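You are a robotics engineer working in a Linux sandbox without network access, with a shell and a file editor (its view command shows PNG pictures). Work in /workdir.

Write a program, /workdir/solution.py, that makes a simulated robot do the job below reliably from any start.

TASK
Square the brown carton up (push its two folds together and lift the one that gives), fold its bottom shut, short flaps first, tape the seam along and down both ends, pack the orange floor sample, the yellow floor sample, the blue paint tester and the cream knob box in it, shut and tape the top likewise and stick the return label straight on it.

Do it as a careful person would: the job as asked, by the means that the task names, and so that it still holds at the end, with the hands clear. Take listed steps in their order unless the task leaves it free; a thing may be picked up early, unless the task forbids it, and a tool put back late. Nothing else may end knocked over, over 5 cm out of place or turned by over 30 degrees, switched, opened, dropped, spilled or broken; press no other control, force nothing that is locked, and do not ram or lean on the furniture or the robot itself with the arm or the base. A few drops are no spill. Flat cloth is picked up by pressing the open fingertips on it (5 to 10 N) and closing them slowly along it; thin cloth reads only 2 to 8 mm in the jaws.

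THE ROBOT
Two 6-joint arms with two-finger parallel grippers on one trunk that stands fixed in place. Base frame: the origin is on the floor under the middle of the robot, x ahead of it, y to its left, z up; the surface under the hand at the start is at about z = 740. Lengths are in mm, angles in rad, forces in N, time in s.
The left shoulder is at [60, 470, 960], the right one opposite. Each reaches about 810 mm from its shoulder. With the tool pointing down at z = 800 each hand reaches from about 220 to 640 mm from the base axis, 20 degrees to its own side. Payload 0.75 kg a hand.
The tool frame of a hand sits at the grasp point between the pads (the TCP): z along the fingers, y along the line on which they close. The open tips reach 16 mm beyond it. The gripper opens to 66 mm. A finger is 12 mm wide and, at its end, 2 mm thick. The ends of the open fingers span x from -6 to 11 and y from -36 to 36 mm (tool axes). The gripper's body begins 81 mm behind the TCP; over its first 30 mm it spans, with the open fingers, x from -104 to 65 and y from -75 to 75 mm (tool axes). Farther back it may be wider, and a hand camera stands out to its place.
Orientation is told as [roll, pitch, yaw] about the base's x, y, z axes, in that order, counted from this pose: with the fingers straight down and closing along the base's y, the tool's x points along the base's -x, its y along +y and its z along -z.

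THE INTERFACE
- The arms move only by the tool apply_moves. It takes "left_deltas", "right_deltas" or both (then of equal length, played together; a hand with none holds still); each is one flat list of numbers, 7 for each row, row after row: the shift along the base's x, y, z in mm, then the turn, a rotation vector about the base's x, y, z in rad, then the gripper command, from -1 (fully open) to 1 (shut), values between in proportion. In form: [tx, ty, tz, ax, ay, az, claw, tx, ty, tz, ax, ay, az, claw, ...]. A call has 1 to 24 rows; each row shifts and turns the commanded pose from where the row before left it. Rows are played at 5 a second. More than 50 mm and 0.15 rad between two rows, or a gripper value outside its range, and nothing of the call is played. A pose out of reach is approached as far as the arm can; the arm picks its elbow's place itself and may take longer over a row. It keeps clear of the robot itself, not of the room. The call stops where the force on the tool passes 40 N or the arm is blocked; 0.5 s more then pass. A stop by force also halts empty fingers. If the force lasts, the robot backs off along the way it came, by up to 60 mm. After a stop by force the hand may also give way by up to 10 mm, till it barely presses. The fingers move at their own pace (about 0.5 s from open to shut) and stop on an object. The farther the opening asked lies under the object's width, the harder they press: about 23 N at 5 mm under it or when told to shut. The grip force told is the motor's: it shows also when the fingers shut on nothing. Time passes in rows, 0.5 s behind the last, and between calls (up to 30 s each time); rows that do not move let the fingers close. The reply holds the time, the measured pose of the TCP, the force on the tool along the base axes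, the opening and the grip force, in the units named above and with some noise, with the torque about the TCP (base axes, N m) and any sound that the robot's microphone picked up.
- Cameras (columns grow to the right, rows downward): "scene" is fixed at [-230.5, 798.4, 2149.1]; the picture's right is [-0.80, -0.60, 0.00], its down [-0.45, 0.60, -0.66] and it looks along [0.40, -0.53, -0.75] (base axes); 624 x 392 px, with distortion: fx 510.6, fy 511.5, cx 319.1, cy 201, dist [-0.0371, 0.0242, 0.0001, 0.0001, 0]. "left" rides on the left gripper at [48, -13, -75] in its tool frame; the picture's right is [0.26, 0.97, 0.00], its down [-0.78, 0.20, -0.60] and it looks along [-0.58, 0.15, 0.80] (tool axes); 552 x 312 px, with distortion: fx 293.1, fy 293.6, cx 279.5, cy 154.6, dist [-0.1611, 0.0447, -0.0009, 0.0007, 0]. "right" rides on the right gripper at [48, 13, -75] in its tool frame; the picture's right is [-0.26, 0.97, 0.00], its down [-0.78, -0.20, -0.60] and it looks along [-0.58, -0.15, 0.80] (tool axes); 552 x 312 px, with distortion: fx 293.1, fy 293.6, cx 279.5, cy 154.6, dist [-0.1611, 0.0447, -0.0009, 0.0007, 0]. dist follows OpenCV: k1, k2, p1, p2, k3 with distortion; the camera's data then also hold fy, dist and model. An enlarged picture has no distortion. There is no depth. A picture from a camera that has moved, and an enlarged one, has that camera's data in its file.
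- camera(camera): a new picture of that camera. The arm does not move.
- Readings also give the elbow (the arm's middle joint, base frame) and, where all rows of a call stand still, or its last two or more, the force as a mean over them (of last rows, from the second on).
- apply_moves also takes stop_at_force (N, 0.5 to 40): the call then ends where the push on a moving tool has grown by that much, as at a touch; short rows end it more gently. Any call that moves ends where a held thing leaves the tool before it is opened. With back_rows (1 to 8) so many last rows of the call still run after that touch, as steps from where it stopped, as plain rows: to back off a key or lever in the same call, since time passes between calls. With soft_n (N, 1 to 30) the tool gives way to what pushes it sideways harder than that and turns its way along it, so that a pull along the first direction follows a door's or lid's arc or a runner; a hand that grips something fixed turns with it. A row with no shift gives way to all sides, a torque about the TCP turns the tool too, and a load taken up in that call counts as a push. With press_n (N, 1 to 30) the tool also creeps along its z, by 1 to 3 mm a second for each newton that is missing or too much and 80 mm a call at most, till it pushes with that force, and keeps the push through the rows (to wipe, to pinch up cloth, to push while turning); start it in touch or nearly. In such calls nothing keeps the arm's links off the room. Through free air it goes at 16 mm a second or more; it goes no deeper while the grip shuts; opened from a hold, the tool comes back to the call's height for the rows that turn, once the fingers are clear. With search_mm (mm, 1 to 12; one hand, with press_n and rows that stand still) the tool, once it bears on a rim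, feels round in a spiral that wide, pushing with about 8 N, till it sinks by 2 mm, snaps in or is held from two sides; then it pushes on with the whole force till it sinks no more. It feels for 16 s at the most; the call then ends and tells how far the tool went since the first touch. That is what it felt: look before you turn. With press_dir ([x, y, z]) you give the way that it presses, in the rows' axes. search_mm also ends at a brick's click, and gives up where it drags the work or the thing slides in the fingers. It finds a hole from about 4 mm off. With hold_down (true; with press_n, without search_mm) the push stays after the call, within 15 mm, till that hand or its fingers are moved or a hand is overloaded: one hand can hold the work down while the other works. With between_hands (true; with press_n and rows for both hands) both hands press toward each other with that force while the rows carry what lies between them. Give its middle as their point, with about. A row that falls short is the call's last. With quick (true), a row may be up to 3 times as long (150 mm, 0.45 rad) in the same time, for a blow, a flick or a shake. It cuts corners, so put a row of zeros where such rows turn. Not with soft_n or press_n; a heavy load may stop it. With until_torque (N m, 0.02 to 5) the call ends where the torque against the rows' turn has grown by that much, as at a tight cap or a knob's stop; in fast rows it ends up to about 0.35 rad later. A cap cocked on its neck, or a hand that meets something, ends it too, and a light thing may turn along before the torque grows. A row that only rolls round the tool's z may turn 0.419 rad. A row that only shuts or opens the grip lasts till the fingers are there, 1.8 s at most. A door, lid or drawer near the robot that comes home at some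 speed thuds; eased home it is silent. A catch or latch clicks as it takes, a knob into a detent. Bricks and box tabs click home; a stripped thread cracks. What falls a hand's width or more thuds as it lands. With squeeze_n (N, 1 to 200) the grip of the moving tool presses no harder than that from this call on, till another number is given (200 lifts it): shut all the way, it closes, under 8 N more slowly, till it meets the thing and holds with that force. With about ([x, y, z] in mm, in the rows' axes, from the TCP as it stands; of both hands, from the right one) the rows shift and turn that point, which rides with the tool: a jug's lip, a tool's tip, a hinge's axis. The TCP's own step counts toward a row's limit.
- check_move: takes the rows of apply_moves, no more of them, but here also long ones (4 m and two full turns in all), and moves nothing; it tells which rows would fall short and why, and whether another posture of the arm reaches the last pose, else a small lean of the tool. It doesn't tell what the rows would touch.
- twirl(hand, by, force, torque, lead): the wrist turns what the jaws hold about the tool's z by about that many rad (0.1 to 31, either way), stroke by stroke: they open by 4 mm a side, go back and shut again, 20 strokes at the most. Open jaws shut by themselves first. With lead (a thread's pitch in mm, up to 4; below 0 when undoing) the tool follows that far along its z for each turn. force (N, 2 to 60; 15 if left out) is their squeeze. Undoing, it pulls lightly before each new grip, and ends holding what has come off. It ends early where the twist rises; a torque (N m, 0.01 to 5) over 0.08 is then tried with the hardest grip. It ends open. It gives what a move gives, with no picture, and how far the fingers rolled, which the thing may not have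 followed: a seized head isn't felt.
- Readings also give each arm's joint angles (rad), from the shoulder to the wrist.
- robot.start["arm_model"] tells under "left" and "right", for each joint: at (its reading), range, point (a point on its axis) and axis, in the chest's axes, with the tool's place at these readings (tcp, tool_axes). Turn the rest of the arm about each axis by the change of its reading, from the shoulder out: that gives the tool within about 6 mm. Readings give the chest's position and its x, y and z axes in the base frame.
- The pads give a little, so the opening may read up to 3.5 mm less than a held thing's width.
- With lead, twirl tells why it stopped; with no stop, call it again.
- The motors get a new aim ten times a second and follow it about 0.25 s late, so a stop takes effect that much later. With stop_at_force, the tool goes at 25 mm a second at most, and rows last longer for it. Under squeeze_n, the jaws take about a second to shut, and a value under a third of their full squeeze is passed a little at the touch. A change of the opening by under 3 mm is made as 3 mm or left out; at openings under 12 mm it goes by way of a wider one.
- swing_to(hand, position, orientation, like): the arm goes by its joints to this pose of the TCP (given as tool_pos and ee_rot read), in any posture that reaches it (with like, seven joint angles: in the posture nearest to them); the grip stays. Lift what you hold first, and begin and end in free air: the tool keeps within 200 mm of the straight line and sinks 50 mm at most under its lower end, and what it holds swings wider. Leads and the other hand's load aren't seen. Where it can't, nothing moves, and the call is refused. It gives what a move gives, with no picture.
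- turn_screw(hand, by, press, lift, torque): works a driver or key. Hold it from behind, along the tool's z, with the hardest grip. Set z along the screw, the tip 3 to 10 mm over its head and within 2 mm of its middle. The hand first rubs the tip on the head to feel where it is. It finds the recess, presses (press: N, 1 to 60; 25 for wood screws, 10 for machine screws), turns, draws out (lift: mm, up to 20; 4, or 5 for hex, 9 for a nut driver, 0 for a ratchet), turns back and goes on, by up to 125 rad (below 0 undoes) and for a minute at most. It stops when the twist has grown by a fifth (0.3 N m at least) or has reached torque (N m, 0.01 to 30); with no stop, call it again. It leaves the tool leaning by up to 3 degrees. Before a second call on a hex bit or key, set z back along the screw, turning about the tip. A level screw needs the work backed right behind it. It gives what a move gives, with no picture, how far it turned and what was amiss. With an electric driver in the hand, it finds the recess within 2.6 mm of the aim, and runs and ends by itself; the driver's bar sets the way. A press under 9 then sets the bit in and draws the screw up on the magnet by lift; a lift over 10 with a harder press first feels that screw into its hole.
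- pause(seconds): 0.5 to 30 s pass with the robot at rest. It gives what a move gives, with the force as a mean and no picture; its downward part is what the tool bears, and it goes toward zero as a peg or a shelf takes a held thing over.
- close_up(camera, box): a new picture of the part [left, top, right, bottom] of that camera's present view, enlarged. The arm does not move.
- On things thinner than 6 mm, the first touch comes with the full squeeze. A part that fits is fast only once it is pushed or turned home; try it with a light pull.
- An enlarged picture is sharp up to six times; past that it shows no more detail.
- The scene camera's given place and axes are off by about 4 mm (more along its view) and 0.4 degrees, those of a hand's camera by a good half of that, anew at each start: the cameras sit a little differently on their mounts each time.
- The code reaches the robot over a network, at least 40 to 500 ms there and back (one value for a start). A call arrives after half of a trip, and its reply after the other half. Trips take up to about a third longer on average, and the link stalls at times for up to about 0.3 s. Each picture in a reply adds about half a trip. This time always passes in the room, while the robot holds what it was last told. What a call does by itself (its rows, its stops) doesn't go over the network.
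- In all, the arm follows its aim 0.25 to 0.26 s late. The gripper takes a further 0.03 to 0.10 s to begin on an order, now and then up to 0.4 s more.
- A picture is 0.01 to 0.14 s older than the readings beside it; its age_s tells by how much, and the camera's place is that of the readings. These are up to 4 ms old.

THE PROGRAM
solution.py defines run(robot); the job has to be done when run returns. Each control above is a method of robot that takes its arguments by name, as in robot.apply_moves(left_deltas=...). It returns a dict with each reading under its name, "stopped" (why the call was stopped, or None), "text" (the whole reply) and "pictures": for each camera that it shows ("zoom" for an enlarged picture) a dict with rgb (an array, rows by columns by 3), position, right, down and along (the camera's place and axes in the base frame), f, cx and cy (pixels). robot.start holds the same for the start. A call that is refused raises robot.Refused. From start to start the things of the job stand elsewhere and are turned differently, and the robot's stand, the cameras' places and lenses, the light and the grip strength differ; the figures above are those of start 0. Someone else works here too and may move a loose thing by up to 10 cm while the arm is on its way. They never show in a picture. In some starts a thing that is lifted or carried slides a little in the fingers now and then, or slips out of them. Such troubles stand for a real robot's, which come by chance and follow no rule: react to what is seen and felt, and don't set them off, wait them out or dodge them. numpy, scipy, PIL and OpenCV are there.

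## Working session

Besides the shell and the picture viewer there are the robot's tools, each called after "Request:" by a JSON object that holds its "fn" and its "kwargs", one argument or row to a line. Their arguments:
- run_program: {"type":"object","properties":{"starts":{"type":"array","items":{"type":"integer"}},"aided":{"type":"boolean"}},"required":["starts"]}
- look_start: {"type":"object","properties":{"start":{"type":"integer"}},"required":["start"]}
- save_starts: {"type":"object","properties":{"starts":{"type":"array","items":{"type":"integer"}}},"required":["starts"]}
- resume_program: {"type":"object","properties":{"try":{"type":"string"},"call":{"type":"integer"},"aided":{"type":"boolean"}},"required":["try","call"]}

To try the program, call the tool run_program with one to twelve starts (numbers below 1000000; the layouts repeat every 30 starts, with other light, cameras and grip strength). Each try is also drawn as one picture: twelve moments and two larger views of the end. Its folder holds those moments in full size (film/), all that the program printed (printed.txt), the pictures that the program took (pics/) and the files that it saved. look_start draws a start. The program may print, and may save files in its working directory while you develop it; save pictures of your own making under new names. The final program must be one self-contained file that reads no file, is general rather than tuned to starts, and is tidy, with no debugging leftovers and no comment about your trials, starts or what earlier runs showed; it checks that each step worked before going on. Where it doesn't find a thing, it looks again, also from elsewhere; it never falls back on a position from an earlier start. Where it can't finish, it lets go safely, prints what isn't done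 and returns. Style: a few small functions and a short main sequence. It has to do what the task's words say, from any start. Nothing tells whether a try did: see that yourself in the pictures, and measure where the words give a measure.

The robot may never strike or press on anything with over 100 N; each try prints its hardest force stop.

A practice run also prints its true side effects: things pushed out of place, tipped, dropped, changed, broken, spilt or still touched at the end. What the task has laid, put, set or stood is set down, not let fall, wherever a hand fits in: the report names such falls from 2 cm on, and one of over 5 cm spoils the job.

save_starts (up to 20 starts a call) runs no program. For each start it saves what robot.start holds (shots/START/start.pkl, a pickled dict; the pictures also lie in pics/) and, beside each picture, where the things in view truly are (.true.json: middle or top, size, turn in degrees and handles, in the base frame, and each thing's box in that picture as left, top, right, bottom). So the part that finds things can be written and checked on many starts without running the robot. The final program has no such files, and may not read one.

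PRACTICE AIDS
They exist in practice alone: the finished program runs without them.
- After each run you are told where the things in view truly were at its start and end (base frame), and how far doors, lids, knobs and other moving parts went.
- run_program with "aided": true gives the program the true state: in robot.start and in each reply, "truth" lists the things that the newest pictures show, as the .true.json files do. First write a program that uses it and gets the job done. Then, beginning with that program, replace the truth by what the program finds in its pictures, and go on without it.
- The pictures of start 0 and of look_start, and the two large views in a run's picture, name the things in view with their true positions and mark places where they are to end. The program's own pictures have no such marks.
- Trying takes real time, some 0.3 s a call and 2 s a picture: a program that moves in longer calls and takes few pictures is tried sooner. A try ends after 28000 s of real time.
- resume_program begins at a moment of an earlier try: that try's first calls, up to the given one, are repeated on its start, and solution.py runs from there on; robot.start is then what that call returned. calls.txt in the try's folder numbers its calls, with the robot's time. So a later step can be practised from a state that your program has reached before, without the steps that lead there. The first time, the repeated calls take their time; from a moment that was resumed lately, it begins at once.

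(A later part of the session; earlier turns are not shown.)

```bash
cd /workdir; ls runs/003_start5 runs/003_start5/*; cut -c1-600 runs/003_start5/printed.txt | head -40; cat runs/003_start5/calls.txt; cd runs/003_start5/pics; python3 -c "
import cv2,glob,numpy as np
fs=sorted(glob.glob('*zoom*.png')); print(fs)
ims=[cv2.imread(f) for f in fs]; print([i.shape for i in ims])
ims=[cv2.resize(i,(800,800)) for i in ims]
cv2.imwrite('/workdir/tmp/a.png',np.vstack([np.hstack(ims[:2]),np.hstack(ims[2:])]))"
```

```text
runs/003_start5/calls.txt
runs/003_start5/film.png
runs/003_start5/printed.txt
runs/003_start5/solution.py

runs/003_start5:
calls.txt
film
film.png
pics
printed.txt
solution.py

runs/003_start5/film:
00_0s.png
01_0s.png
02_0s.png
03_3s.png
04_3s.png
05_3s.png
06_3s.png
07_3s.png
08_3s.png
09_3s.png
10_3s.png
11_3s.png

runs/003_start5/pics:
000_left.json
000_left.png
000_right.json
000_right.png
000_scene.json
000_scene.png
001_zoom.json
001_zoom.png
002_zoom.json
002_zoom.png
003_zoom.json
003_zoom.png
004_zoom.json
004_zoom.png
006_scene.json
006_scene.png
['Refused', 'start']
2.27 times; it has an f, cx and cy of its own
{'position': array([ 212.9,  694.2, 1459.5]), 'right': array([-0.8832, -0.469 ,  0.    ]), 'down': array([-0.3476,  0.6546, -0.6713]), 'along': array([ 0.3148, -0.5929, -0.7412]), 'f': 1104.7, 'cx': 573.0, 'cy': 253.6, 'age_s': 0.033, 'rgb': (388, 624, 3)}
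time_s: 2.7
left_tool_pos: [357.8, 484.6, 1068.2]
left_ee_rot: [-0.002, 0.016, 0.002]
left_force: [4.2, 0.1, 2.0]
left_torque: [0.04, -0.14, 0.01]
left_gripper_width: 66.0
left_grip_force: 0.1
left_joint angles: [-0.049, -0.192, 0.0, 1.756, 0.0, 1.593, -0.049]
left_elbow: [60.8, 470.0, 1265.9]
right_tool_pos: [284.7, -323.2, 1071.3]
right_ee_rot: [-0.005, 0.007, 0.002]
right_force: [3.2, 1.4, 1.5]
right_torque: [0.17, -0.19, -0.04]
right_gripper_width: 66.0
right_grip_force: 0.0
right_joint angles: [0.579, -0.293, 0.0, 1.843, 0.0, 1.6, 0.576]
right_elbow: [34.9, -486.1, 1264.0]
left joints allow a turn about the tool's z of: [2.967, -2.967]
right joints allow a turn about the tool's z of: [2.443, -3.491]
chest position: [-0.0, -0.0, 960.0]
chest axes: [[1.0, 0.0, 0.0], [0.0, 1.0, 0.0], [0.0, 0.0, 1.0]]
dict_keys(['stopped', 'text', 'time_s', 'left_tool_pos', 'left_ee_rot', 'left_force', 'left_torque', 'left_gripper_width', 'left_grip_force', 'left_joint angles', 'left_elbow', 'right_tool_pos', 'right_ee_rot', 'right_force', 'right_torque', 'right_gripper_width', 'right_grip_force', 'right_joint angles', 'right_elbow', "left joints allow a turn about the tool's z of", "right joints allow a turn about the tool's z of", 'chest position', 'chest axes', 'truth', 'pictures'])
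dict_keys([])
[{'name': 'brown carton', 'centre': [421.0, 27.0, 742.0], 'size': [220.0, 101.0, 4.0], 'yaw': -103.0, 'tilt': 0, 'foot_top_z': [740.0, 743.0]}, {'name': 'orange floor sample', 'centre': [313.0, 295.0, 750.0], 'size': [100.0, 50.0, 20.0], 'yaw': -44.0, 'tilt': 0, 'foot_top_z': [740.0, 760.0]}, {'name': 'brown carton inside', 'top': [377.0, 37.0, 823.0], 'size': [208.0, 148.0], 'yaw': -103.0}, {'name': 'yellow floor sample', 'centre': [489.0, 276.0, 750.0], 'size': [120.0, 48.0, 20.0], 'yaw': 26.0, 'tilt': 0, 'foot_top_z': [740.0, 760.0]}, {'name': 'blue paint tester', 'centre': [624.0, 254.0, 7
taken
1 0.1 s close_up
2 0.3 s close_up
3 0.5 s close_up
4 0.7 s close_up
5 2.7 s apply_moves
6 2.8 s camera
['001_zoom.png', '002_zoom.png', '003_zoom.png', '004_zoom.png']
[(388, 624, 3), (388, 624, 3), (388, 624, 3), (388, 624, 3)]
```

View /workdir/tmp/a.png

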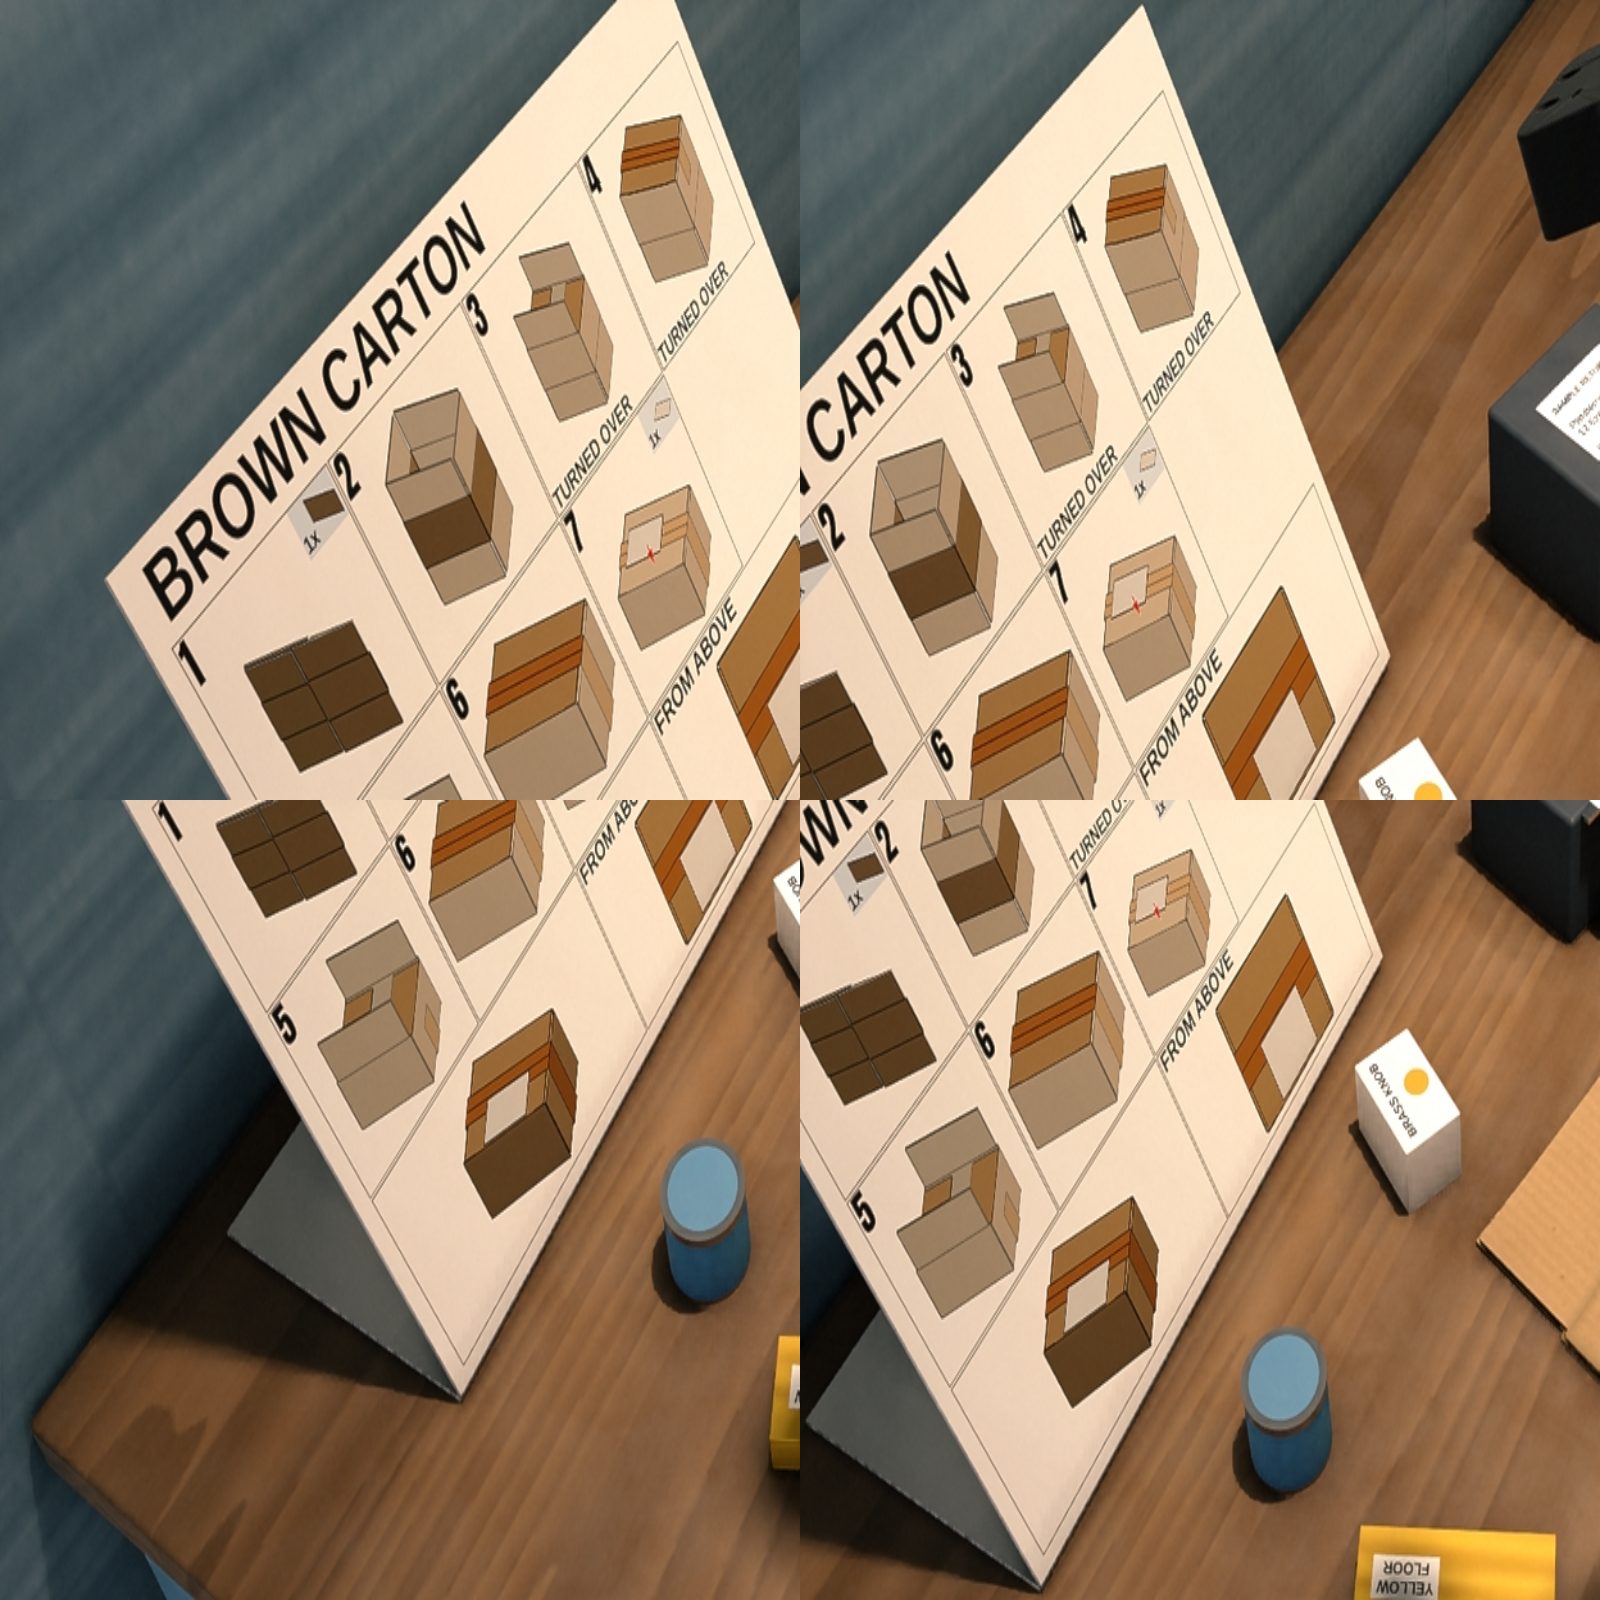

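```bash
cd /workdir
cat > lib.py <<'E'
import numpy as np, cv2
from scipy.spatial.transform import Rotation as Rot
R0=np.diag([-1.,1,-1])
np.set_printoptions(precision=1,suppress=True,linewidth=200)
def unit(v):
    v=np.array(v,float); return v/np.linalg.norm(v)
def rot(v): return Rot.from_rotvec(np.array(v,float)).as_matrix()
def rvec(R): return Rot.from_matrix(R).as_rotvec()
def rpy(r,p,y): return Rot.from_euler('xyz',[r,p,y],degrees=True).as_matrix()@R0
def frame(z,y=None,x=None):
    z=unit(z)
    if y is not None:
        y=np.array(y,float); y=unit(y-z*(y@z)); x=np.cross(y,z)
    else:
        x=np.array(x,float); x=unit(x-z*(x@z)); y=np.cross(z,x)
    return np.column_stack([x,y,z])
class Bot:
    def __init__(s,robot):
        s.robot=robot; s.r=robot.start; s.cmd={}; s.grip={}
        for h in('left','right'):
            s.cmd[h]=s.pose(h); s.grip[h]=-1.0 if s.r[h+'_gripper_width']>60 else 1.0
    def pose(s,h):
        return np.array(s.r[h+'_tool_pos'],float), Rot.from_euler('xyz',s.r[h+'_ee_rot']).as_matrix()@R0
    def show(s,tag=''):
        for h in('left','right'):
            p,R=s.pose(h); cp,cR=s.cmd[h]
            print(tag,h[0],'t%.0f'%s.r['time_s'],p,'err',p-cp,np.degrees(rvec(R@cR.T)),'F',s.r[h+'_force'],'w',s.r[h+'_gripper_width'],s.r['stopped'] or '')
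    def go(s,left=None,right=None,step=45,ang=0.14,grip={},hold=0,**kw):
        T={h:t for h,t in(('left',left),('right',right)) if t is not None}
        n=1
        for h,(p,R) in T.items():
            cp,cR=s.cmd[h]
            n=max(n,int(np.ceil(np.linalg.norm(np.array(p)-cp)/step)),int(np.ceil(np.linalg.norm(rvec(R@cR.T))/ang)))
        s.grip.update(grip)
        rows={h:[list((np.array(p)-s.cmd[h][0])/n)+list(rvec(R@s.cmd[h][1].T)/n)+[s.grip[h]]]*n+[[0]*6+[s.grip[h]]]*hold for h,(p,R) in T.items()}
        for i in range(0,n+hold,24):
            s.r=s.robot.apply_moves(**{h+'_deltas':[float(x) for r in rows[h][i:i+24] for x in r] for h in T},**kw)
            if s.r['stopped']: break
        for h,(p,R) in T.items(): s.cmd[h]=(np.array(p,float),R) if not s.r['stopped'] else s.pose(h)
        return s.r
    def swing(s,h,p,R,like=None):
        kw={} if like is None else {'like':like}
        s.r=s.robot.swing_to(hand=h,position=[float(x) for x in p],orientation=[float(x) for x in Rot.from_matrix(R@R0).as_euler('xyz')],**kw)
        s.cmd[h]=(np.array(p,float),R)
    def cam(s,c): 
        r=s.robot.camera(camera=c); s.truth={t['name']:t for t in r.get('truth',[])}
        return r['pictures'][c]
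    def zoom(s,c,box): return s.robot.close_up(camera=c,box=[int(x) for x in box])['pictures']['zoom']
def project(pic,P):
    P=np.atleast_2d(np.array(P,float))-pic['position']
    z=P@pic['along']; x=P@pic['right']/z; y=P@pic['down']/z
    if 'dist' in pic:
        k1,k2,p1,p2,k3=pic['dist']; r2=x*x+y*y; k=1+k1*r2+k2*r2*r2+k3*r2**3
        x,y=x*k+2*p1*x*y+p2*(r2+2*x*x),y*k+p1*(r2+2*y*y)+2*p2*x*y
    return np.column_stack([pic['f']*x+pic['cx'],pic.get('fy',pic['f'])*y+pic['cy']])
E
cat > solution.py <<'E'
import sys,os
sys.path.insert(0,'/workdir')
print(os.getcwd(), os.listdir('.'))
from lib import *
def run(robot):
    b=Bot(robot); b.show()
    b.go(left=([300,450,1050],rpy(0,0,0)),right=([250,-600,1050],rpy(0,0,0))); b.show()
    pic=b.cam('scene'); T=b.truth
    g=np.array(T['red tape gun']['centre']); print(T['red tape gun'])
    for P,w in ((g,75),(g+[70,0,0],52),(T['return label']['centre'],52),(T['brown carton']['centre'],150)):
        u,v=project(pic,P)[0]; b.zoom('scene',[max(0,u-w),max(0,v-w*.62),min(624,u+w),min(392,v+w*.62)])
    for off,R in (([-90,0,170],rpy(0,30,0)),([-60,0,110],rpy(0,10,0)),([40,0,110],rpy(0,10,0)),([70,-60,90],rpy(0,-10,70)),([70,90,90],rpy(0,0,-80))):
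        b.go(right=(g+off,R)); b.show(); b.cam('right')
    for i in range(3):
        b.r=robot.apply_moves(right_deltas=[0,0,0,0,0,0,-1]*2); b.show('zero')
E
```

```text
(no output)
```

Request:
{"fn": "run_program", "kwargs": {
  "starts": [14],
  "aided": true
}}

```text
start 14: the program crashed; ended at 5 s after 2 calls; force stops 1, the hardest at 60 N; side effects: none; picture: runs/004_start14/film.png
truly, at the start (base frame, mm): brown carton middle [478.0, 70.0, 742.0], turned -90.0 degrees; orange floor sample middle [380.0, 326.0, 750.0], turned -67.0 degrees; brown carton inside top [433.0, 70.0, 823.0], turned -90.0 degrees; yellow floor sample middle [466.0, 275.0, 750.0], turned -92.0 degrees; blue paint tester middle [548.0, 285.0, 760.0], turned -141.0 degrees; cream knob box middle [728.0, 265.0, 759.0], turned -72.0 degrees; return label middle [698.0, -200.0, 815.0], turned -90.0 degrees; brown carton left bottom flap middle [391.0, 100.0, 748.0], turned to 0.0 degrees (shut 90.0, open 0.0); brown carton left wall middle [478.0, 100.0, 748.0], turned to 2.0 degrees (shut 90.0, open 0.0); brown carton front bottom flap middle [387.0, 70.0, 742.0], turned to 0.0 degrees (shut 90.0, open 0.0); brown carton back bottom flap middle [387.0, -90.0, 751.0], turned to 0.0 degrees (shut 90.0, open 0.0); brown carton right bottom flap middle [391.0, -120.0, 745.0], turned to -0.0 degrees (shut 90.0, open 0.0); brown carton left top flap middle [565.0, 100.0, 748.0], turned to 0.0 degrees (shut 90.0, open 0.0); brown carton front top flap middle [569.0, 70.0, 742.0], turned to 0.0 degrees (shut 90.0, open 0.0); brown carton back wall middle [478.0, -90.0, 751.0], turned to 178.0 degrees (shut 90.0, open 0.0); brown carton right wall middle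 [478.0, -120.0, 745.0], turned to 2.0 degrees (shut 90.0, open 0.0)
truly, at the end (base frame, mm): brown carton middle [478.0, 70.0, 742.0], turned -90.0 degrees; orange floor sample middle [380.0, 326.0, 750.0], turned -67.0 degrees; brown carton inside top [433.0, 70.0, 823.0], turned -90.0 degrees; yellow floor sample middle [466.0, 275.0, 750.0], turned -92.0 degrees; blue paint tester middle [548.0, 285.0, 760.0], turned -141.0 degrees; cream knob box middle [728.0, 265.0, 759.0], turned -72.0 degrees; return label middle [698.0, -200.0, 815.0], turned -90.0 degrees
truly, parts that move: brown carton left bottom flap turns from 90 (shut) to 0 (open) degrees: 0 at the start, 0 to 0 on the way, 0 at the end; brown carton left wall turns from 90 (shut) to 0 (open) degrees: 2 at the start, 2 to 2 on the way, 2 at the end; brown carton front bottom flap turns from 90 (shut) to 0 (open) degrees: 0 at the start, 0 to 0 on the way, 0 at the end; brown carton back bottom flap turns from 90 (shut) to 0 (open) degrees: 0 at the start, 0 to 0 on the way, 0 at the end; brown carton right bottom flap turns from 90 (shut) to 0 (open) degrees: -0 at the start, -0 to -0 on the way, -0 at the end; brown carton left top flap turns from 90 (shut) to 0 (open) degrees: 0 at the start, 0 to 0 on the way, 0 at the end; brown carton front top flap turns from 90 (shut) to 0 (open) degrees: 0 at the start, 0 to 0 on the way, 0 at the end; brown carton back wall turns from 90 (shut) to 0 (open) degrees: 178 at the start, 178 to 178 on the way, 178 at the end
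/workdir/runs/004_start14 ['.link', 'solution.py', 'printed.txt', 'pics']
 l t0 [384.1 242.1 986.8] err [0. 0. 0.] [0. 0. 0.] F [-0.3, -0.5, -0.8] w 66.0 
 r t0 [ 285.9  -40.1 1041.3] err [0. 0. 0.] [0. 0. 0.] F [-0.4, 0.2, -0.4] w 66.0 
 l t4 [ 304.4  439.9 1051.4] err [0. 0. 0.] [0. 0. 0.] F [-2.4, 0.2, -0.8] w 66.0 stopped in row 13 (right hand): the force on the tool passed its limit at 60 N (the readings are from after the stop); the commanded pose is now the measured one
 r t4 [ 251.7 -551.4 1059.5] err [0. 0. 0.] [0. 0. 0.] F [-1.3, 3.2, 3.4] w 66.0 stopped in row 13 (right hand): the force on the tool passed its limit at 60 N (the readings are from after the stop); the commanded pose is now the measured one
Traceback (most recent call last):
  File "solution.py", line 9, in run
    g=np.array(T['red tape gun']['centre']); print(T['red tape gun'])
               ~^^^^^^^^^^^^^^^^
KeyError: 'red tape gun'
```

View /workdir/runs/004_start14/film.png

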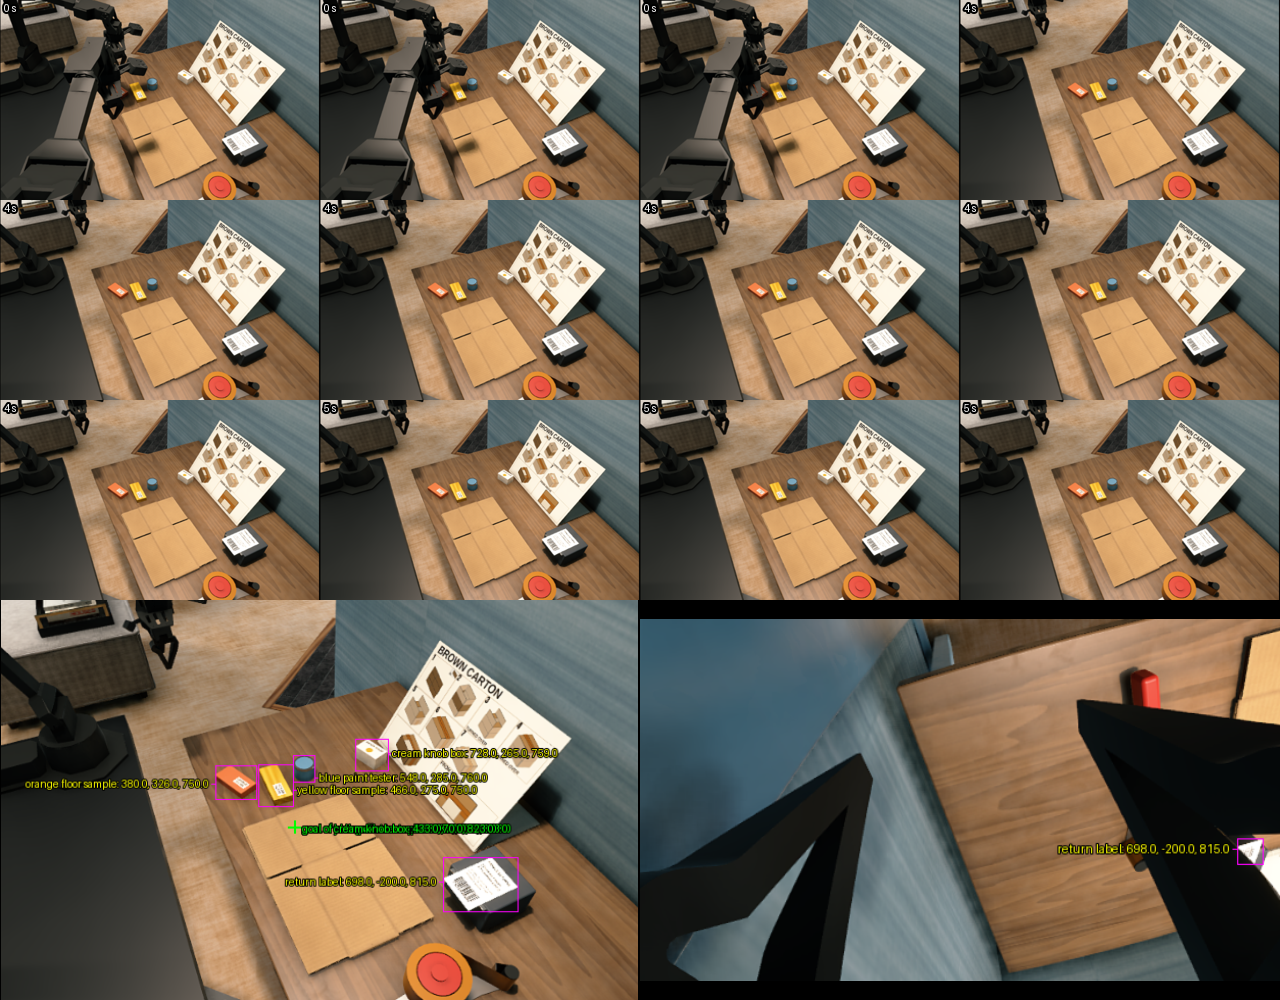

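```bash
cd /workdir
cat > solution.py <<'E'
import sys,os
sys.path.insert(0,'/workdir')
from lib import *
def run(robot):
    b=Bot(robot); b.show()
    b.go(left=([280,430,1050],rpy(0,0,0)),right=([250,-400,1100],rpy(0,0,0))); b.show()
    pic=b.cam('scene'); T=b.truth
    g=np.array([452.0, -318.0, 769.0])
    for P,w in ((g,75),(g+[70,0,0],52),(T['return label']['centre'],52),(T['brown carton']['centre'],150)):
        u,v=project(pic,P)[0]; b.zoom('scene',[max(0,u-w),max(0,v-w*.62),min(624,u+w),min(392,v+w*.62)])
    for off,R in (([-90,0,170],rpy(0,30,0)),([-60,0,110],rpy(0,10,0)),([70,0,110],rpy(0,20,0)),([70,-60,90],rpy(0,-10,70)),([70,120,70],rpy(-25,0,0)@R0@rpy(0,0,-80))):
        b.go(right=(g+off,R)); b.show(); b.cam('right')
E
cat > tmp/sheet.py <<'E'
import sys,cv2,glob,numpy as np
# sheet.py out cols width files...
out,cols,w=sys.argv[1],int(sys.argv[2]),int(sys.argv[3]); fs=sys.argv[4:]
ims=[]
for f in fs:
    im=cv2.imread(f); h=int(w*0.628); s=min(w/im.shape[1],h/im.shape[0])
    im=cv2.resize(im,None,fx=s,fy=s,interpolation=cv2.INTER_CUBIC if s>1 else cv2.INTER_AREA)
    c=np.zeros((h,w,3),np.uint8); c[:min(h,im.shape[0]),:min(w,im.shape[1])]=im[:h,:w]
    cv2.putText(c,f.split('/')[-1][:-4],(4,14),0,0.5,(0,255,0),1); ims.append(c)
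while len(ims)%cols: ims.append(np.zeros_like(ims[0]))
cv2.imwrite(out,np.vstack([np.hstack(ims[i:i+cols]) for i in range(0,len(ims),cols)]))
E
```

```text
(no output)
```

Request:
{"fn": "run_program", "kwargs": {
  "starts": [20]
}}

```text
start 20: the program crashed; ended at 2 s after 2 calls; force stops 0; side effects: none; picture: runs/005_start20/film.png
truly, at the start (base frame, mm): brown carton middle [428.0, 70.0, 742.0], turned -90.0 degrees; orange floor sample middle [304.0, 298.0, 750.0], turned 29.0 degrees; brown carton inside top [383.0, 70.0, 823.0], turned -90.0 degrees; yellow floor sample middle [416.0, 275.0, 750.0], turned -92.0 degrees; blue paint tester middle [637.0, 248.0, 760.0], turned 18.0 degrees; cream knob box middle [484.0, 366.0, 759.0], turned -83.0 degrees; return label middle [648.0, -200.0, 815.0], turned -90.0 degrees; brown carton back bottom flap middle [337.0, -90.0, 751.0], turned to 0.0 degrees (shut 90.0, open 0.0); brown carton front bottom flap middle [337.0, 70.0, 742.0], turned to 0.0 degrees (shut 90.0, open 0.0); brown carton back wall middle [428.0, -90.0, 751.0], turned to 178.0 degrees (shut 90.0, open 0.0); brown carton left bottom flap middle [341.0, 100.0, 748.0], turned to 0.0 degrees (shut 90.0, open 0.0); brown carton left wall middle [428.0, 100.0, 748.0], turned to 2.0 degrees (shut 90.0, open 0.0); brown carton left top flap middle [515.0, 100.0, 748.0], turned to 0.0 degrees (shut 90.0, open 0.0); brown carton back top flap middle [519.0, -90.0, 751.0], turned to 0.0 degrees (shut 90.0, open 0.0); brown carton front top flap middle [519.0, 70.0, 742.0], turned to 0.0 degrees (shut 90.0, open 0.0); red tape gun middle [452.0, -318.0, 769.0], turned 5.0 degrees
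truly, at the end (base frame, mm): brown carton middle [428.0, 70.0, 742.0], turned -90.0 degrees; orange floor sample middle [304.0, 298.0, 750.0], turned 29.0 degrees; brown carton inside top [383.0, 70.0, 823.0], turned -90.0 degrees; yellow floor sample middle [416.0, 275.0, 750.0], turned -92.0 degrees; blue paint tester middle [637.0, 248.0, 760.0], turned 18.0 degrees; cream knob box middle [484.0, 366.0, 759.0], turned -83.0 degrees; return label middle [648.0, -200.0, 815.0], turned -90.0 degrees; red tape gun middle [452.0, -318.0, 769.0], turned 5.0 degrees
truly, parts that move: brown carton back bottom flap turns from 90 (shut) to 0 (open) degrees: 0 at the start, 0 to 0 on the way, 0 at the end; brown carton front bottom flap turns from 90 (shut) to 0 (open) degrees: 0 at the start, 0 to 0 on the way, 0 at the end; brown carton back wall turns from 90 (shut) to 0 (open) degrees: 178 at the start, 178 to 178 on the way, 178 at the end; brown carton left bottom flap turns from 90 (shut) to 0 (open) degrees: 0 at the start, 0 to 0 on the way, 0 at the end; brown carton left wall turns from 90 (shut) to 0 (open) degrees: 2 at the start, 2 to 2 on the way, 2 at the end; brown carton left top flap turns from 90 (shut) to 0 (open) degrees: 0 at the start, 0 to 0 on the way, 0 at the end; brown carton back top flap turns from 90 (shut) to 0 (open) degrees: 0 at the start, 0 to 0 on the way, 0 at the end; brown carton front top flap turns from 90 (shut) to 0 (open) degrees: 0 at the start, 0 to 0 on the way, 0 at the end
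 l t0 [ 367.8  327.6 1014.3] err [0. 0. 0.] [0. 0. 0.] F [0.0, 0.1, -1.8] w 66.0 
 r t0 [ 285.3  -41.1 1053. ] err [0. 0. 0.] [0. 0. 0.] F [0.6, -0.2, -0.2] w 66.0 
 l t2 [ 283.1  427.8 1053. ] err [ 3.1 -2.2  3. ] [ 0.  -0.4  0. ] F [3.8, 0.4, 1.2] w 66.0 
 r t2 [ 253.1 -400.  1105.5] err [3.1 0.  5.5] [0.5 0.  0. ] F [3.4, 1.4, 2.4] w 66.0 
Traceback (most recent call last):
  File "solution.py", line 9, in run
    for P,w in ((g,75),(g+[70,0,0],52),(T['return label']['centre'],52),(T['brown carton']['centre'],150)):
                                        ~^^^^^^^^^^^^^^^^
KeyError: 'return label'
```

Request:
{"fn": "run_program", "kwargs": {
  "starts": [20],
  "aided": true
}}

```text
start 20: the program ran to its end; ended at 14 s after 16 calls; force stops 0; side effects: none; picture: runs/006_start20/film.png
truly, at the start (base frame, mm): brown carton middle [428.0, 70.0, 742.0], turned -90.0 degrees; orange floor sample middle [304.0, 298.0, 750.0], turned 29.0 degrees; brown carton inside top [383.0, 70.0, 823.0], turned -90.0 degrees; yellow floor sample middle [416.0, 275.0, 750.0], turned -92.0 degrees; blue paint tester middle [637.0, 248.0, 760.0], turned 18.0 degrees; cream knob box middle [484.0, 366.0, 759.0], turned -83.0 degrees; return label middle [648.0, -200.0, 815.0], turned -90.0 degrees; brown carton back bottom flap middle [337.0, -90.0, 751.0], turned to 0.0 degrees (shut 90.0, open 0.0); brown carton front bottom flap middle [337.0, 70.0, 742.0], turned to 0.0 degrees (shut 90.0, open 0.0); brown carton back wall middle [428.0, -90.0, 751.0], turned to 178.0 degrees (shut 90.0, open 0.0); brown carton left bottom flap middle [341.0, 100.0, 748.0], turned to 0.0 degrees (shut 90.0, open 0.0); brown carton left wall middle [428.0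, 100.0, 748.0], turned to 2.0 degrees (shut 90.0, open 0.0); brown carton left top flap middle [515.0, 100.0, 748.0], turned to 0.0 degrees (shut 90.0, open 0.0); brown carton back top flap middle [519.0, -90.0, 751.0], turned to 0.0 degrees (shut 90.0, open 0.0); brown carton front top flap middle [519.0, 70.0, 742.0], turned to 0.0 degrees (shut 90.0, open 0.0); red tape gun middle [452.0, -318.0, 769.0], turned 5.0 degrees
truly, at the end (base frame, mm): brown carton middle [428.0, 70.0, 742.0], turned -90.0 degrees; orange floor sample middle [304.0, 298.0, 750.0], turned 29.0 degrees; brown carton inside top [383.0, 70.0, 823.0], turned -90.0 degrees; yellow floor sample middle [416.0, 275.0, 750.0], turned -92.0 degrees; blue paint tester middle [637.0, 248.0, 760.0], turned 18.0 degrees; cream knob box middle [484.0, 366.0, 759.0], turned -83.0 degrees; return label middle [648.0, -200.0, 815.0], turned -90.0 degrees; red tape gun middle [452.0, -318.0, 769.0], turned 5.0 degrees; brown carton back top flap middle [519.0, -90.0, 751.0], turned to 0.0 degrees (shut 90.0, open 0.0); brown carton back wall middle [428.0, -90.0, 751.0], turned to 178.0 degrees (shut 90.0, open 0.0); label feeder middle [674.0, -200.0, 777.0], turned -90.0 degrees; brown carton back bottom flap middle [337.0, -90.0, 751.0], turned to 0.0 degrees (shut 90.0, open 0.0); brown carton front top flap middle [519.0, 70.0, 742.0], turned to 0.0 degrees (shut 90.0, open 0.0); brown carton left top flap middle [515.0, 100.0, 748.0], turned to 0.0 degrees (shut 90.0, open 0.0); brown carton left wall middle [428.0, 100.0, 748.0], turned to 2.0 degrees (shut 90.0, open 0.0); brown carton front bottom flap middle [337.0, 70.0, 742.0], turned to 0.0 degrees (shut 90.0, open 0.0)
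truly, parts that move: brown carton back bottom flap turns from 90 (shut) to 0 (open) degrees: 0 at the start, 0 to 0 on the way, 0 at the end; brown carton front bottom flap turns from 90 (shut) to 0 (open) degrees: 0 at the start, 0 to 0 on the way, 0 at the end; brown carton back wall turns from 90 (shut) to 0 (open) degrees: 178 at the start, 178 to 178 on the way, 178 at the end; brown carton left bottom flap turns from 90 (shut) to 0 (open) degrees: 0 at the start, 0 to 0 on the way, 0 at the end; brown carton left wall turns from 90 (shut) to 0 (open) degrees: 2 at the start, 2 to 2 on the way, 2 at the end; brown carton left top flap turns from 90 (shut) to 0 (open) degrees: 0 at the start, 0 to 0 on the way, 0 at the end; brown carton back top flap turns from 90 (shut) to 0 (open) degrees: 0 at the start, 0 to 0 on the way, 0 at the end; brown carton front top flap turns from 90 (shut) to 0 (open) degrees: 0 at the start, 0 to 0 on the way, 0 at the end
 l t0 [ 367.8  327.6 1014.3] err [0. 0. 0.] [0. 0. 0.] F [0.0, 0.1, -1.8] w 66.0 
 r t0 [ 285.3  -41.1 1053. ] err [0. 0. 0.] [0. 0. 0.] F [0.6, -0.2, -0.2] w 66.0 
 l t2 [ 283.1  427.8 1053. ] err [ 3.1 -2.2  3. ] [ 0.  -0.4  0. ] F [3.8, 0.4, 1.2] w 66.0 
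 r t2 [ 253.1 -400.  1105.5] err [3.1 0.  5.5] [0.5 0.  0. ] F [3.4, 1.4, 2.4] w 66.0 
 l t4 [ 282.5  427.8 1052.5] err [ 2.5 -2.2  2.5] [ 0.  -0.3  0. ] F [4.4, -1.0, 1.4] w 66.0 
 r t4 [ 359.7 -322.2  945. ] err [-2.3 -4.2  6. ] [ 0.4 -0.2 -0.7] F [-5.1, -1.1, -1.5] w 66.0 
 l t6 [ 282.3  427.8 1052.3] err [ 2.3 -2.2  2.3] [ 0.  -0.3  0. ] F [3.6, -0.5, 1.8] w 66.0 
 r t6 [ 390.  -319.5  878.7] err [-2.  -1.5 -0.3] [ 0.6  1.4 -0.1] F [5.7, 2.1, -1.2] w 66.0 
 l t7 [ 282.1  427.9 1052.2] err [ 2.1 -2.1  2.2] [ 0.  -0.3  0. ] F [2.9, -0.9, 1.4] w 66.0 
 r t7 [ 518.  -321.1  878.1] err [-4.  -3.1 -0.9] [ 0.5  0.4 -0.4] F [-7.3, -1.2, -0.5] w 66.0 
 l t10 [ 281.8  428.  1052. ] err [ 1.8 -2.   2. ] [ 0.  -0.2  0. ] F [2.7, -0.7, 0.7] w 66.0 
 r t10 [ 518.4 -380.1  852.6] err [-3.6 -2.1 -6.4] [0.3 3.  0.1] F [7.9, 2.0, -1.3] w 66.0 
 l t14 [ 281.3  428.1 1051.8] err [ 1.3 -1.9  1.8] [ 0.  -0.1  0. ] F [1.8, -0.8, 0.2] w 66.0 
 r t14 [ 519.2 -201.2  839.3] err [-2.8 -3.2  0.3] [-0.7 -0.1  0.9] F [-8.2, -6.5, 1.3] w 66.0
```

```bash
cd /workdir; d=$(ls -d runs/* | tail -1); ls $d/pics/*.png; python3 tmp/sheet.py tmp/a.png 3 620 $(ls $d/pics/*.png | grep -v 000_ | tail -9)
```

```text
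runs/006_start20/pics/000_left.png
runs/006_start20/pics/000_right.png
runs/006_start20/pics/000_scene.png
runs/006_start20/pics/002_scene.png
runs/006_start20/pics/003_zoom.png
runs/006_start20/pics/004_zoom.png
runs/006_start20/pics/005_zoom.png
runs/006_start20/pics/006_zoom.png
runs/006_start20/pics/008_right.png
runs/006_start20/pics/010_right.png
runs/006_start20/pics/012_right.png
runs/006_start20/pics/015_right.png
runs/006_start20/pics/017_right.png
```

View /workdir/tmp/a.png

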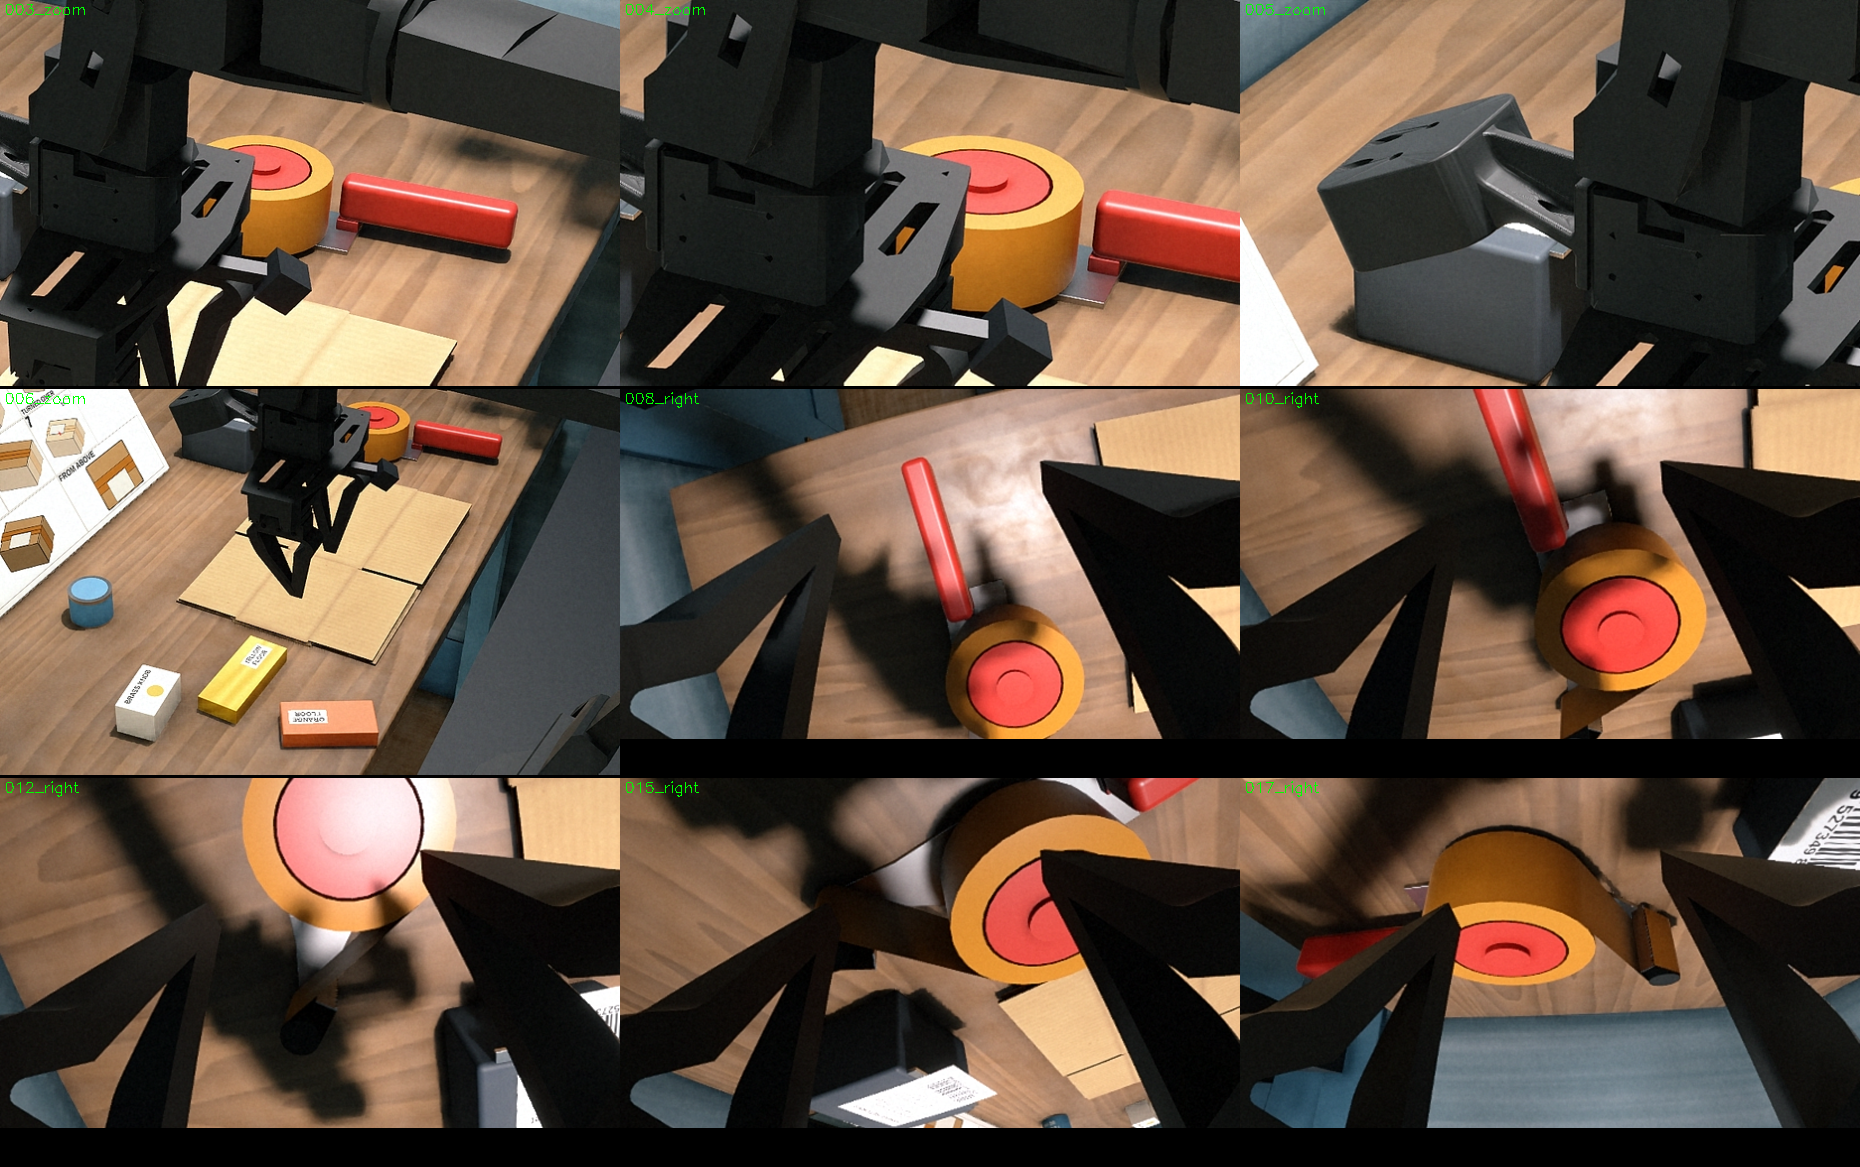

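```bash
cd /workdir; cat >> lib.py <<'E'

CAM={'left':(np.array([48,-13,-75.]),np.array([[0.26,0.97,0],[-0.78,0.20,-0.60],[-0.58,0.15,0.80]]).T),
     'right':(np.array([48,13,-75.]),np.array([[-0.26,0.97,0],[-0.78,-0.20,-0.60],[-0.58,-0.15,0.80]]).T)}
def aim(h,target,dist,R,up=0.2):
    """TCP pose with orientation R that puts target in the upper middle of the picture at dist."""
    c,A=CAM[h]; d=R@unit(A[:,2]-up*A[:,1])
    return np.array(target,float)-d*dist-R@c,R
def zoom_at(b,c,P,w):
    pic=b.cam(c); u,v=project(pic,P)[0]; H,W=pic['rgb'].shape[:2]; hh=w*H/W
    u=np.clip(u,w,W-w); v=np.clip(v,hh,H-hh)
    return b.zoom(c,[u-w,v-hh,u+w,v+hh])
E
cat > solution.py <<'E'
import sys,os
sys.path.insert(0,'/workdir')
from lib import *
def run(robot):
    b=Bot(robot)
    b.go(left=([280,430,1050],rpy(0,0,0)),right=([300,-350,1000],rpy(0,0,0)))
    g=np.array([452.0, -318.0, 769.0]); nose=g+[138,-28,0]
    for P,d,R,w in ((g,380,rpy(0,25,0),140),(nose,230,rpy(0,25,0),70),(nose,200,rpy(-30,0,0)@R0@rpy(0,0,-90),70),(nose,200,rpy(25,0,0)@R0@rpy(0,0,90),70),
        (nose,200,rpy(0,-10,0)@R0@rpy(0,0,-130),70),
        ([640,-200,805],220,rpy(0,-25,0),130),([640,-200,805],200,rpy(35,0,0)@R0@rpy(0,0,90),130),([640,-200,815],260,rpy(0,20,0),130)):
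        p,R=aim('right',P,d,R)
        c=b.cmd['right']; b.go(right=([c[0][0],c[0][1],950],c[1])); b.go(right=([p[0],p[1],950],R))
        b.go(right=(p,R));  zoom_at(b,'right',P,w); print(p,b.pose('right')[0],b.r['stopped'])
    b.go(right=([300,-350,1000],rpy(0,0,0)))
    p,R=aim('left',[800,130,880],420,rpy(0,-35,0),0.1); b.go(left=(p,R)); zoom_at(b,'left',[800,130,880],180)
E
```

```text
(no output)
```

Request:
{"fn": "run_program", "kwargs": {
  "starts": [20],
  "aided": true
}}

```text
start 20: the program ran to its end; ended at 43 s after 45 calls; force stops 0; side effects: none; picture: runs/007_start20/film.png
truly, at the start (base frame, mm): brown carton middle [428.0, 70.0, 742.0], turned -90.0 degrees; orange floor sample middle [304.0, 298.0, 750.0], turned 29.0 degrees; brown carton inside top [383.0, 70.0, 823.0], turned -90.0 degrees; yellow floor sample middle [416.0, 275.0, 750.0], turned -92.0 degrees; blue paint tester middle [637.0, 248.0, 760.0], turned 18.0 degrees; cream knob box middle [484.0, 366.0, 759.0], turned -83.0 degrees; return label middle [648.0, -200.0, 815.0], turned -90.0 degrees; brown carton back bottom flap middle [337.0, -90.0, 751.0], turned to 0.0 degrees (shut 90.0, open 0.0); brown carton front bottom flap middle [337.0, 70.0, 742.0], turned to 0.0 degrees (shut 90.0, open 0.0); brown carton back wall middle [428.0, -90.0, 751.0], turned to 178.0 degrees (shut 90.0, open 0.0); brown carton left bottom flap middle [341.0, 100.0, 748.0], turned to 0.0 degrees (shut 90.0, open 0.0); brown carton left wall middle [428.0, 100.0, 748.0], turned to 2.0 degrees (shut 90.0, open 0.0); brown carton left top flap middle [515.0, 100.0, 748.0], turned to 0.0 degrees (shut 90.0, open 0.0); brown carton back top flap middle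 [519.0, -90.0, 751.0], turned to 0.0 degrees (shut 90.0, open 0.0); brown carton front top flap middle [519.0, 70.0, 742.0], turned to 0.0 degrees (shut 90.0, open 0.0); red tape gun middle [452.0, -318.0, 769.0], turned 5.0 degrees
truly, at the end (base frame, mm): brown carton middle [428.0, 70.0, 742.0], turned -90.0 degrees; orange floor sample middle [304.0, 298.0, 750.0], turned 29.0 degrees; brown carton inside top [383.0, 70.0, 823.0], turned -90.0 degrees; yellow floor sample middle [416.0, 275.0, 750.0], turned -92.0 degrees; blue paint tester middle [637.0, 248.0, 760.0], turned 18.0 degrees; cream knob box middle [484.0, 366.0, 759.0], turned -83.0 degrees; return label middle [648.0, -200.0, 815.0], turned -90.0 degrees; brown carton left top flap middle [515.0, 100.0, 748.0], turned to 0.0 degrees (shut 90.0, open 0.0); brown carton front top flap middle [519.0, 70.0, 742.0], turned to 0.0 degrees (shut 90.0, open 0.0); brown carton left wall middle [428.0, 100.0, 748.0], turned to 2.0 degrees (shut 90.0, open 0.0); brown carton left bottom flap middle [341.0, 100.0, 748.0], turned to 0.0 degrees (shut 90.0, open 0.0); brown carton back top flap middle [519.0, -90.0, 751.0], turned to 0.0 degrees (shut 90.0, open 0.0); brown carton front bottom flap middle [337.0, 70.0, 742.0], turned to 0.0 degrees (shut 90.0, open 0.0); brown carton back wall middle [428.0, -90.0, 751.0], turned to 178.0 degrees (shut 90.0, open 0.0); brown carton back bottom flap middle [337.0, -90.0, 751.0], turned to 0.0 degrees (shut 90.0, open 0.0); carton leaflet middle [827.0, 110.0, 873.0], turned -90.0 degrees
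truly, parts that move: brown carton back bottom flap turns from 90 (shut) to 0 (open) degrees: 0 at the start, 0 to 0 on the way, 0 at the end; brown carton front bottom flap turns from 90 (shut) to 0 (open) degrees: 0 at the start, 0 to 0 on the way, 0 at the end; brown carton back wall turns from 90 (shut) to 0 (open) degrees: 178 at the start, 178 to 178 on the way, 178 at the end; brown carton left bottom flap turns from 90 (shut) to 0 (open) degrees: 0 at the start, 0 to 0 on the way, 0 at the end; brown carton left wall turns from 90 (shut) to 0 (open) degrees: 2 at the start, 2 to 2 on the way, 2 at the end; brown carton left top flap turns from 90 (shut) to 0 (open) degrees: 0 at the start, 0 to 0 on the way, 0 at the end; brown carton back top flap turns from 90 (shut) to 0 (open) degrees: 0 at the start, 0 to 0 on the way, 0 at the end; brown carton front top flap turns from 90 (shut) to 0 (open) degrees: 0 at the start, 0 to 0 on the way, 0 at the end
[ 465.5 -290.  1058.5] [ 464.  -291.1 1048.6] None
[ 602.8 -334.2  909.4] [ 536.8 -316.4  889. ] None
[ 598.6 -262.7  842.8] [ 534.5 -244.3  840.3] None
[ 581.4 -422.5  849.8] [ 519.8 -402.5  850. ] None
[ 600.4 -324.5  878. ] [ 531.7 -331.5  876.5] None
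[ 548.3 -189.3  898.6] [ 531.6 -329.4  897.6] None
[ 631.4 -289.4  871.3] [ 530.6 -329.4  869.8] None
[ 638.1 -184.9  985.7] [ 532.6 -290.4  942.6] None
```

```bash
cd /workdir; d=$(ls -d runs/* | tail -1); python3 tmp/sheet.py tmp/a.png 3 620 $(ls $d/pics/*zoom.png | tail -9)
```

```text
(no output)
```

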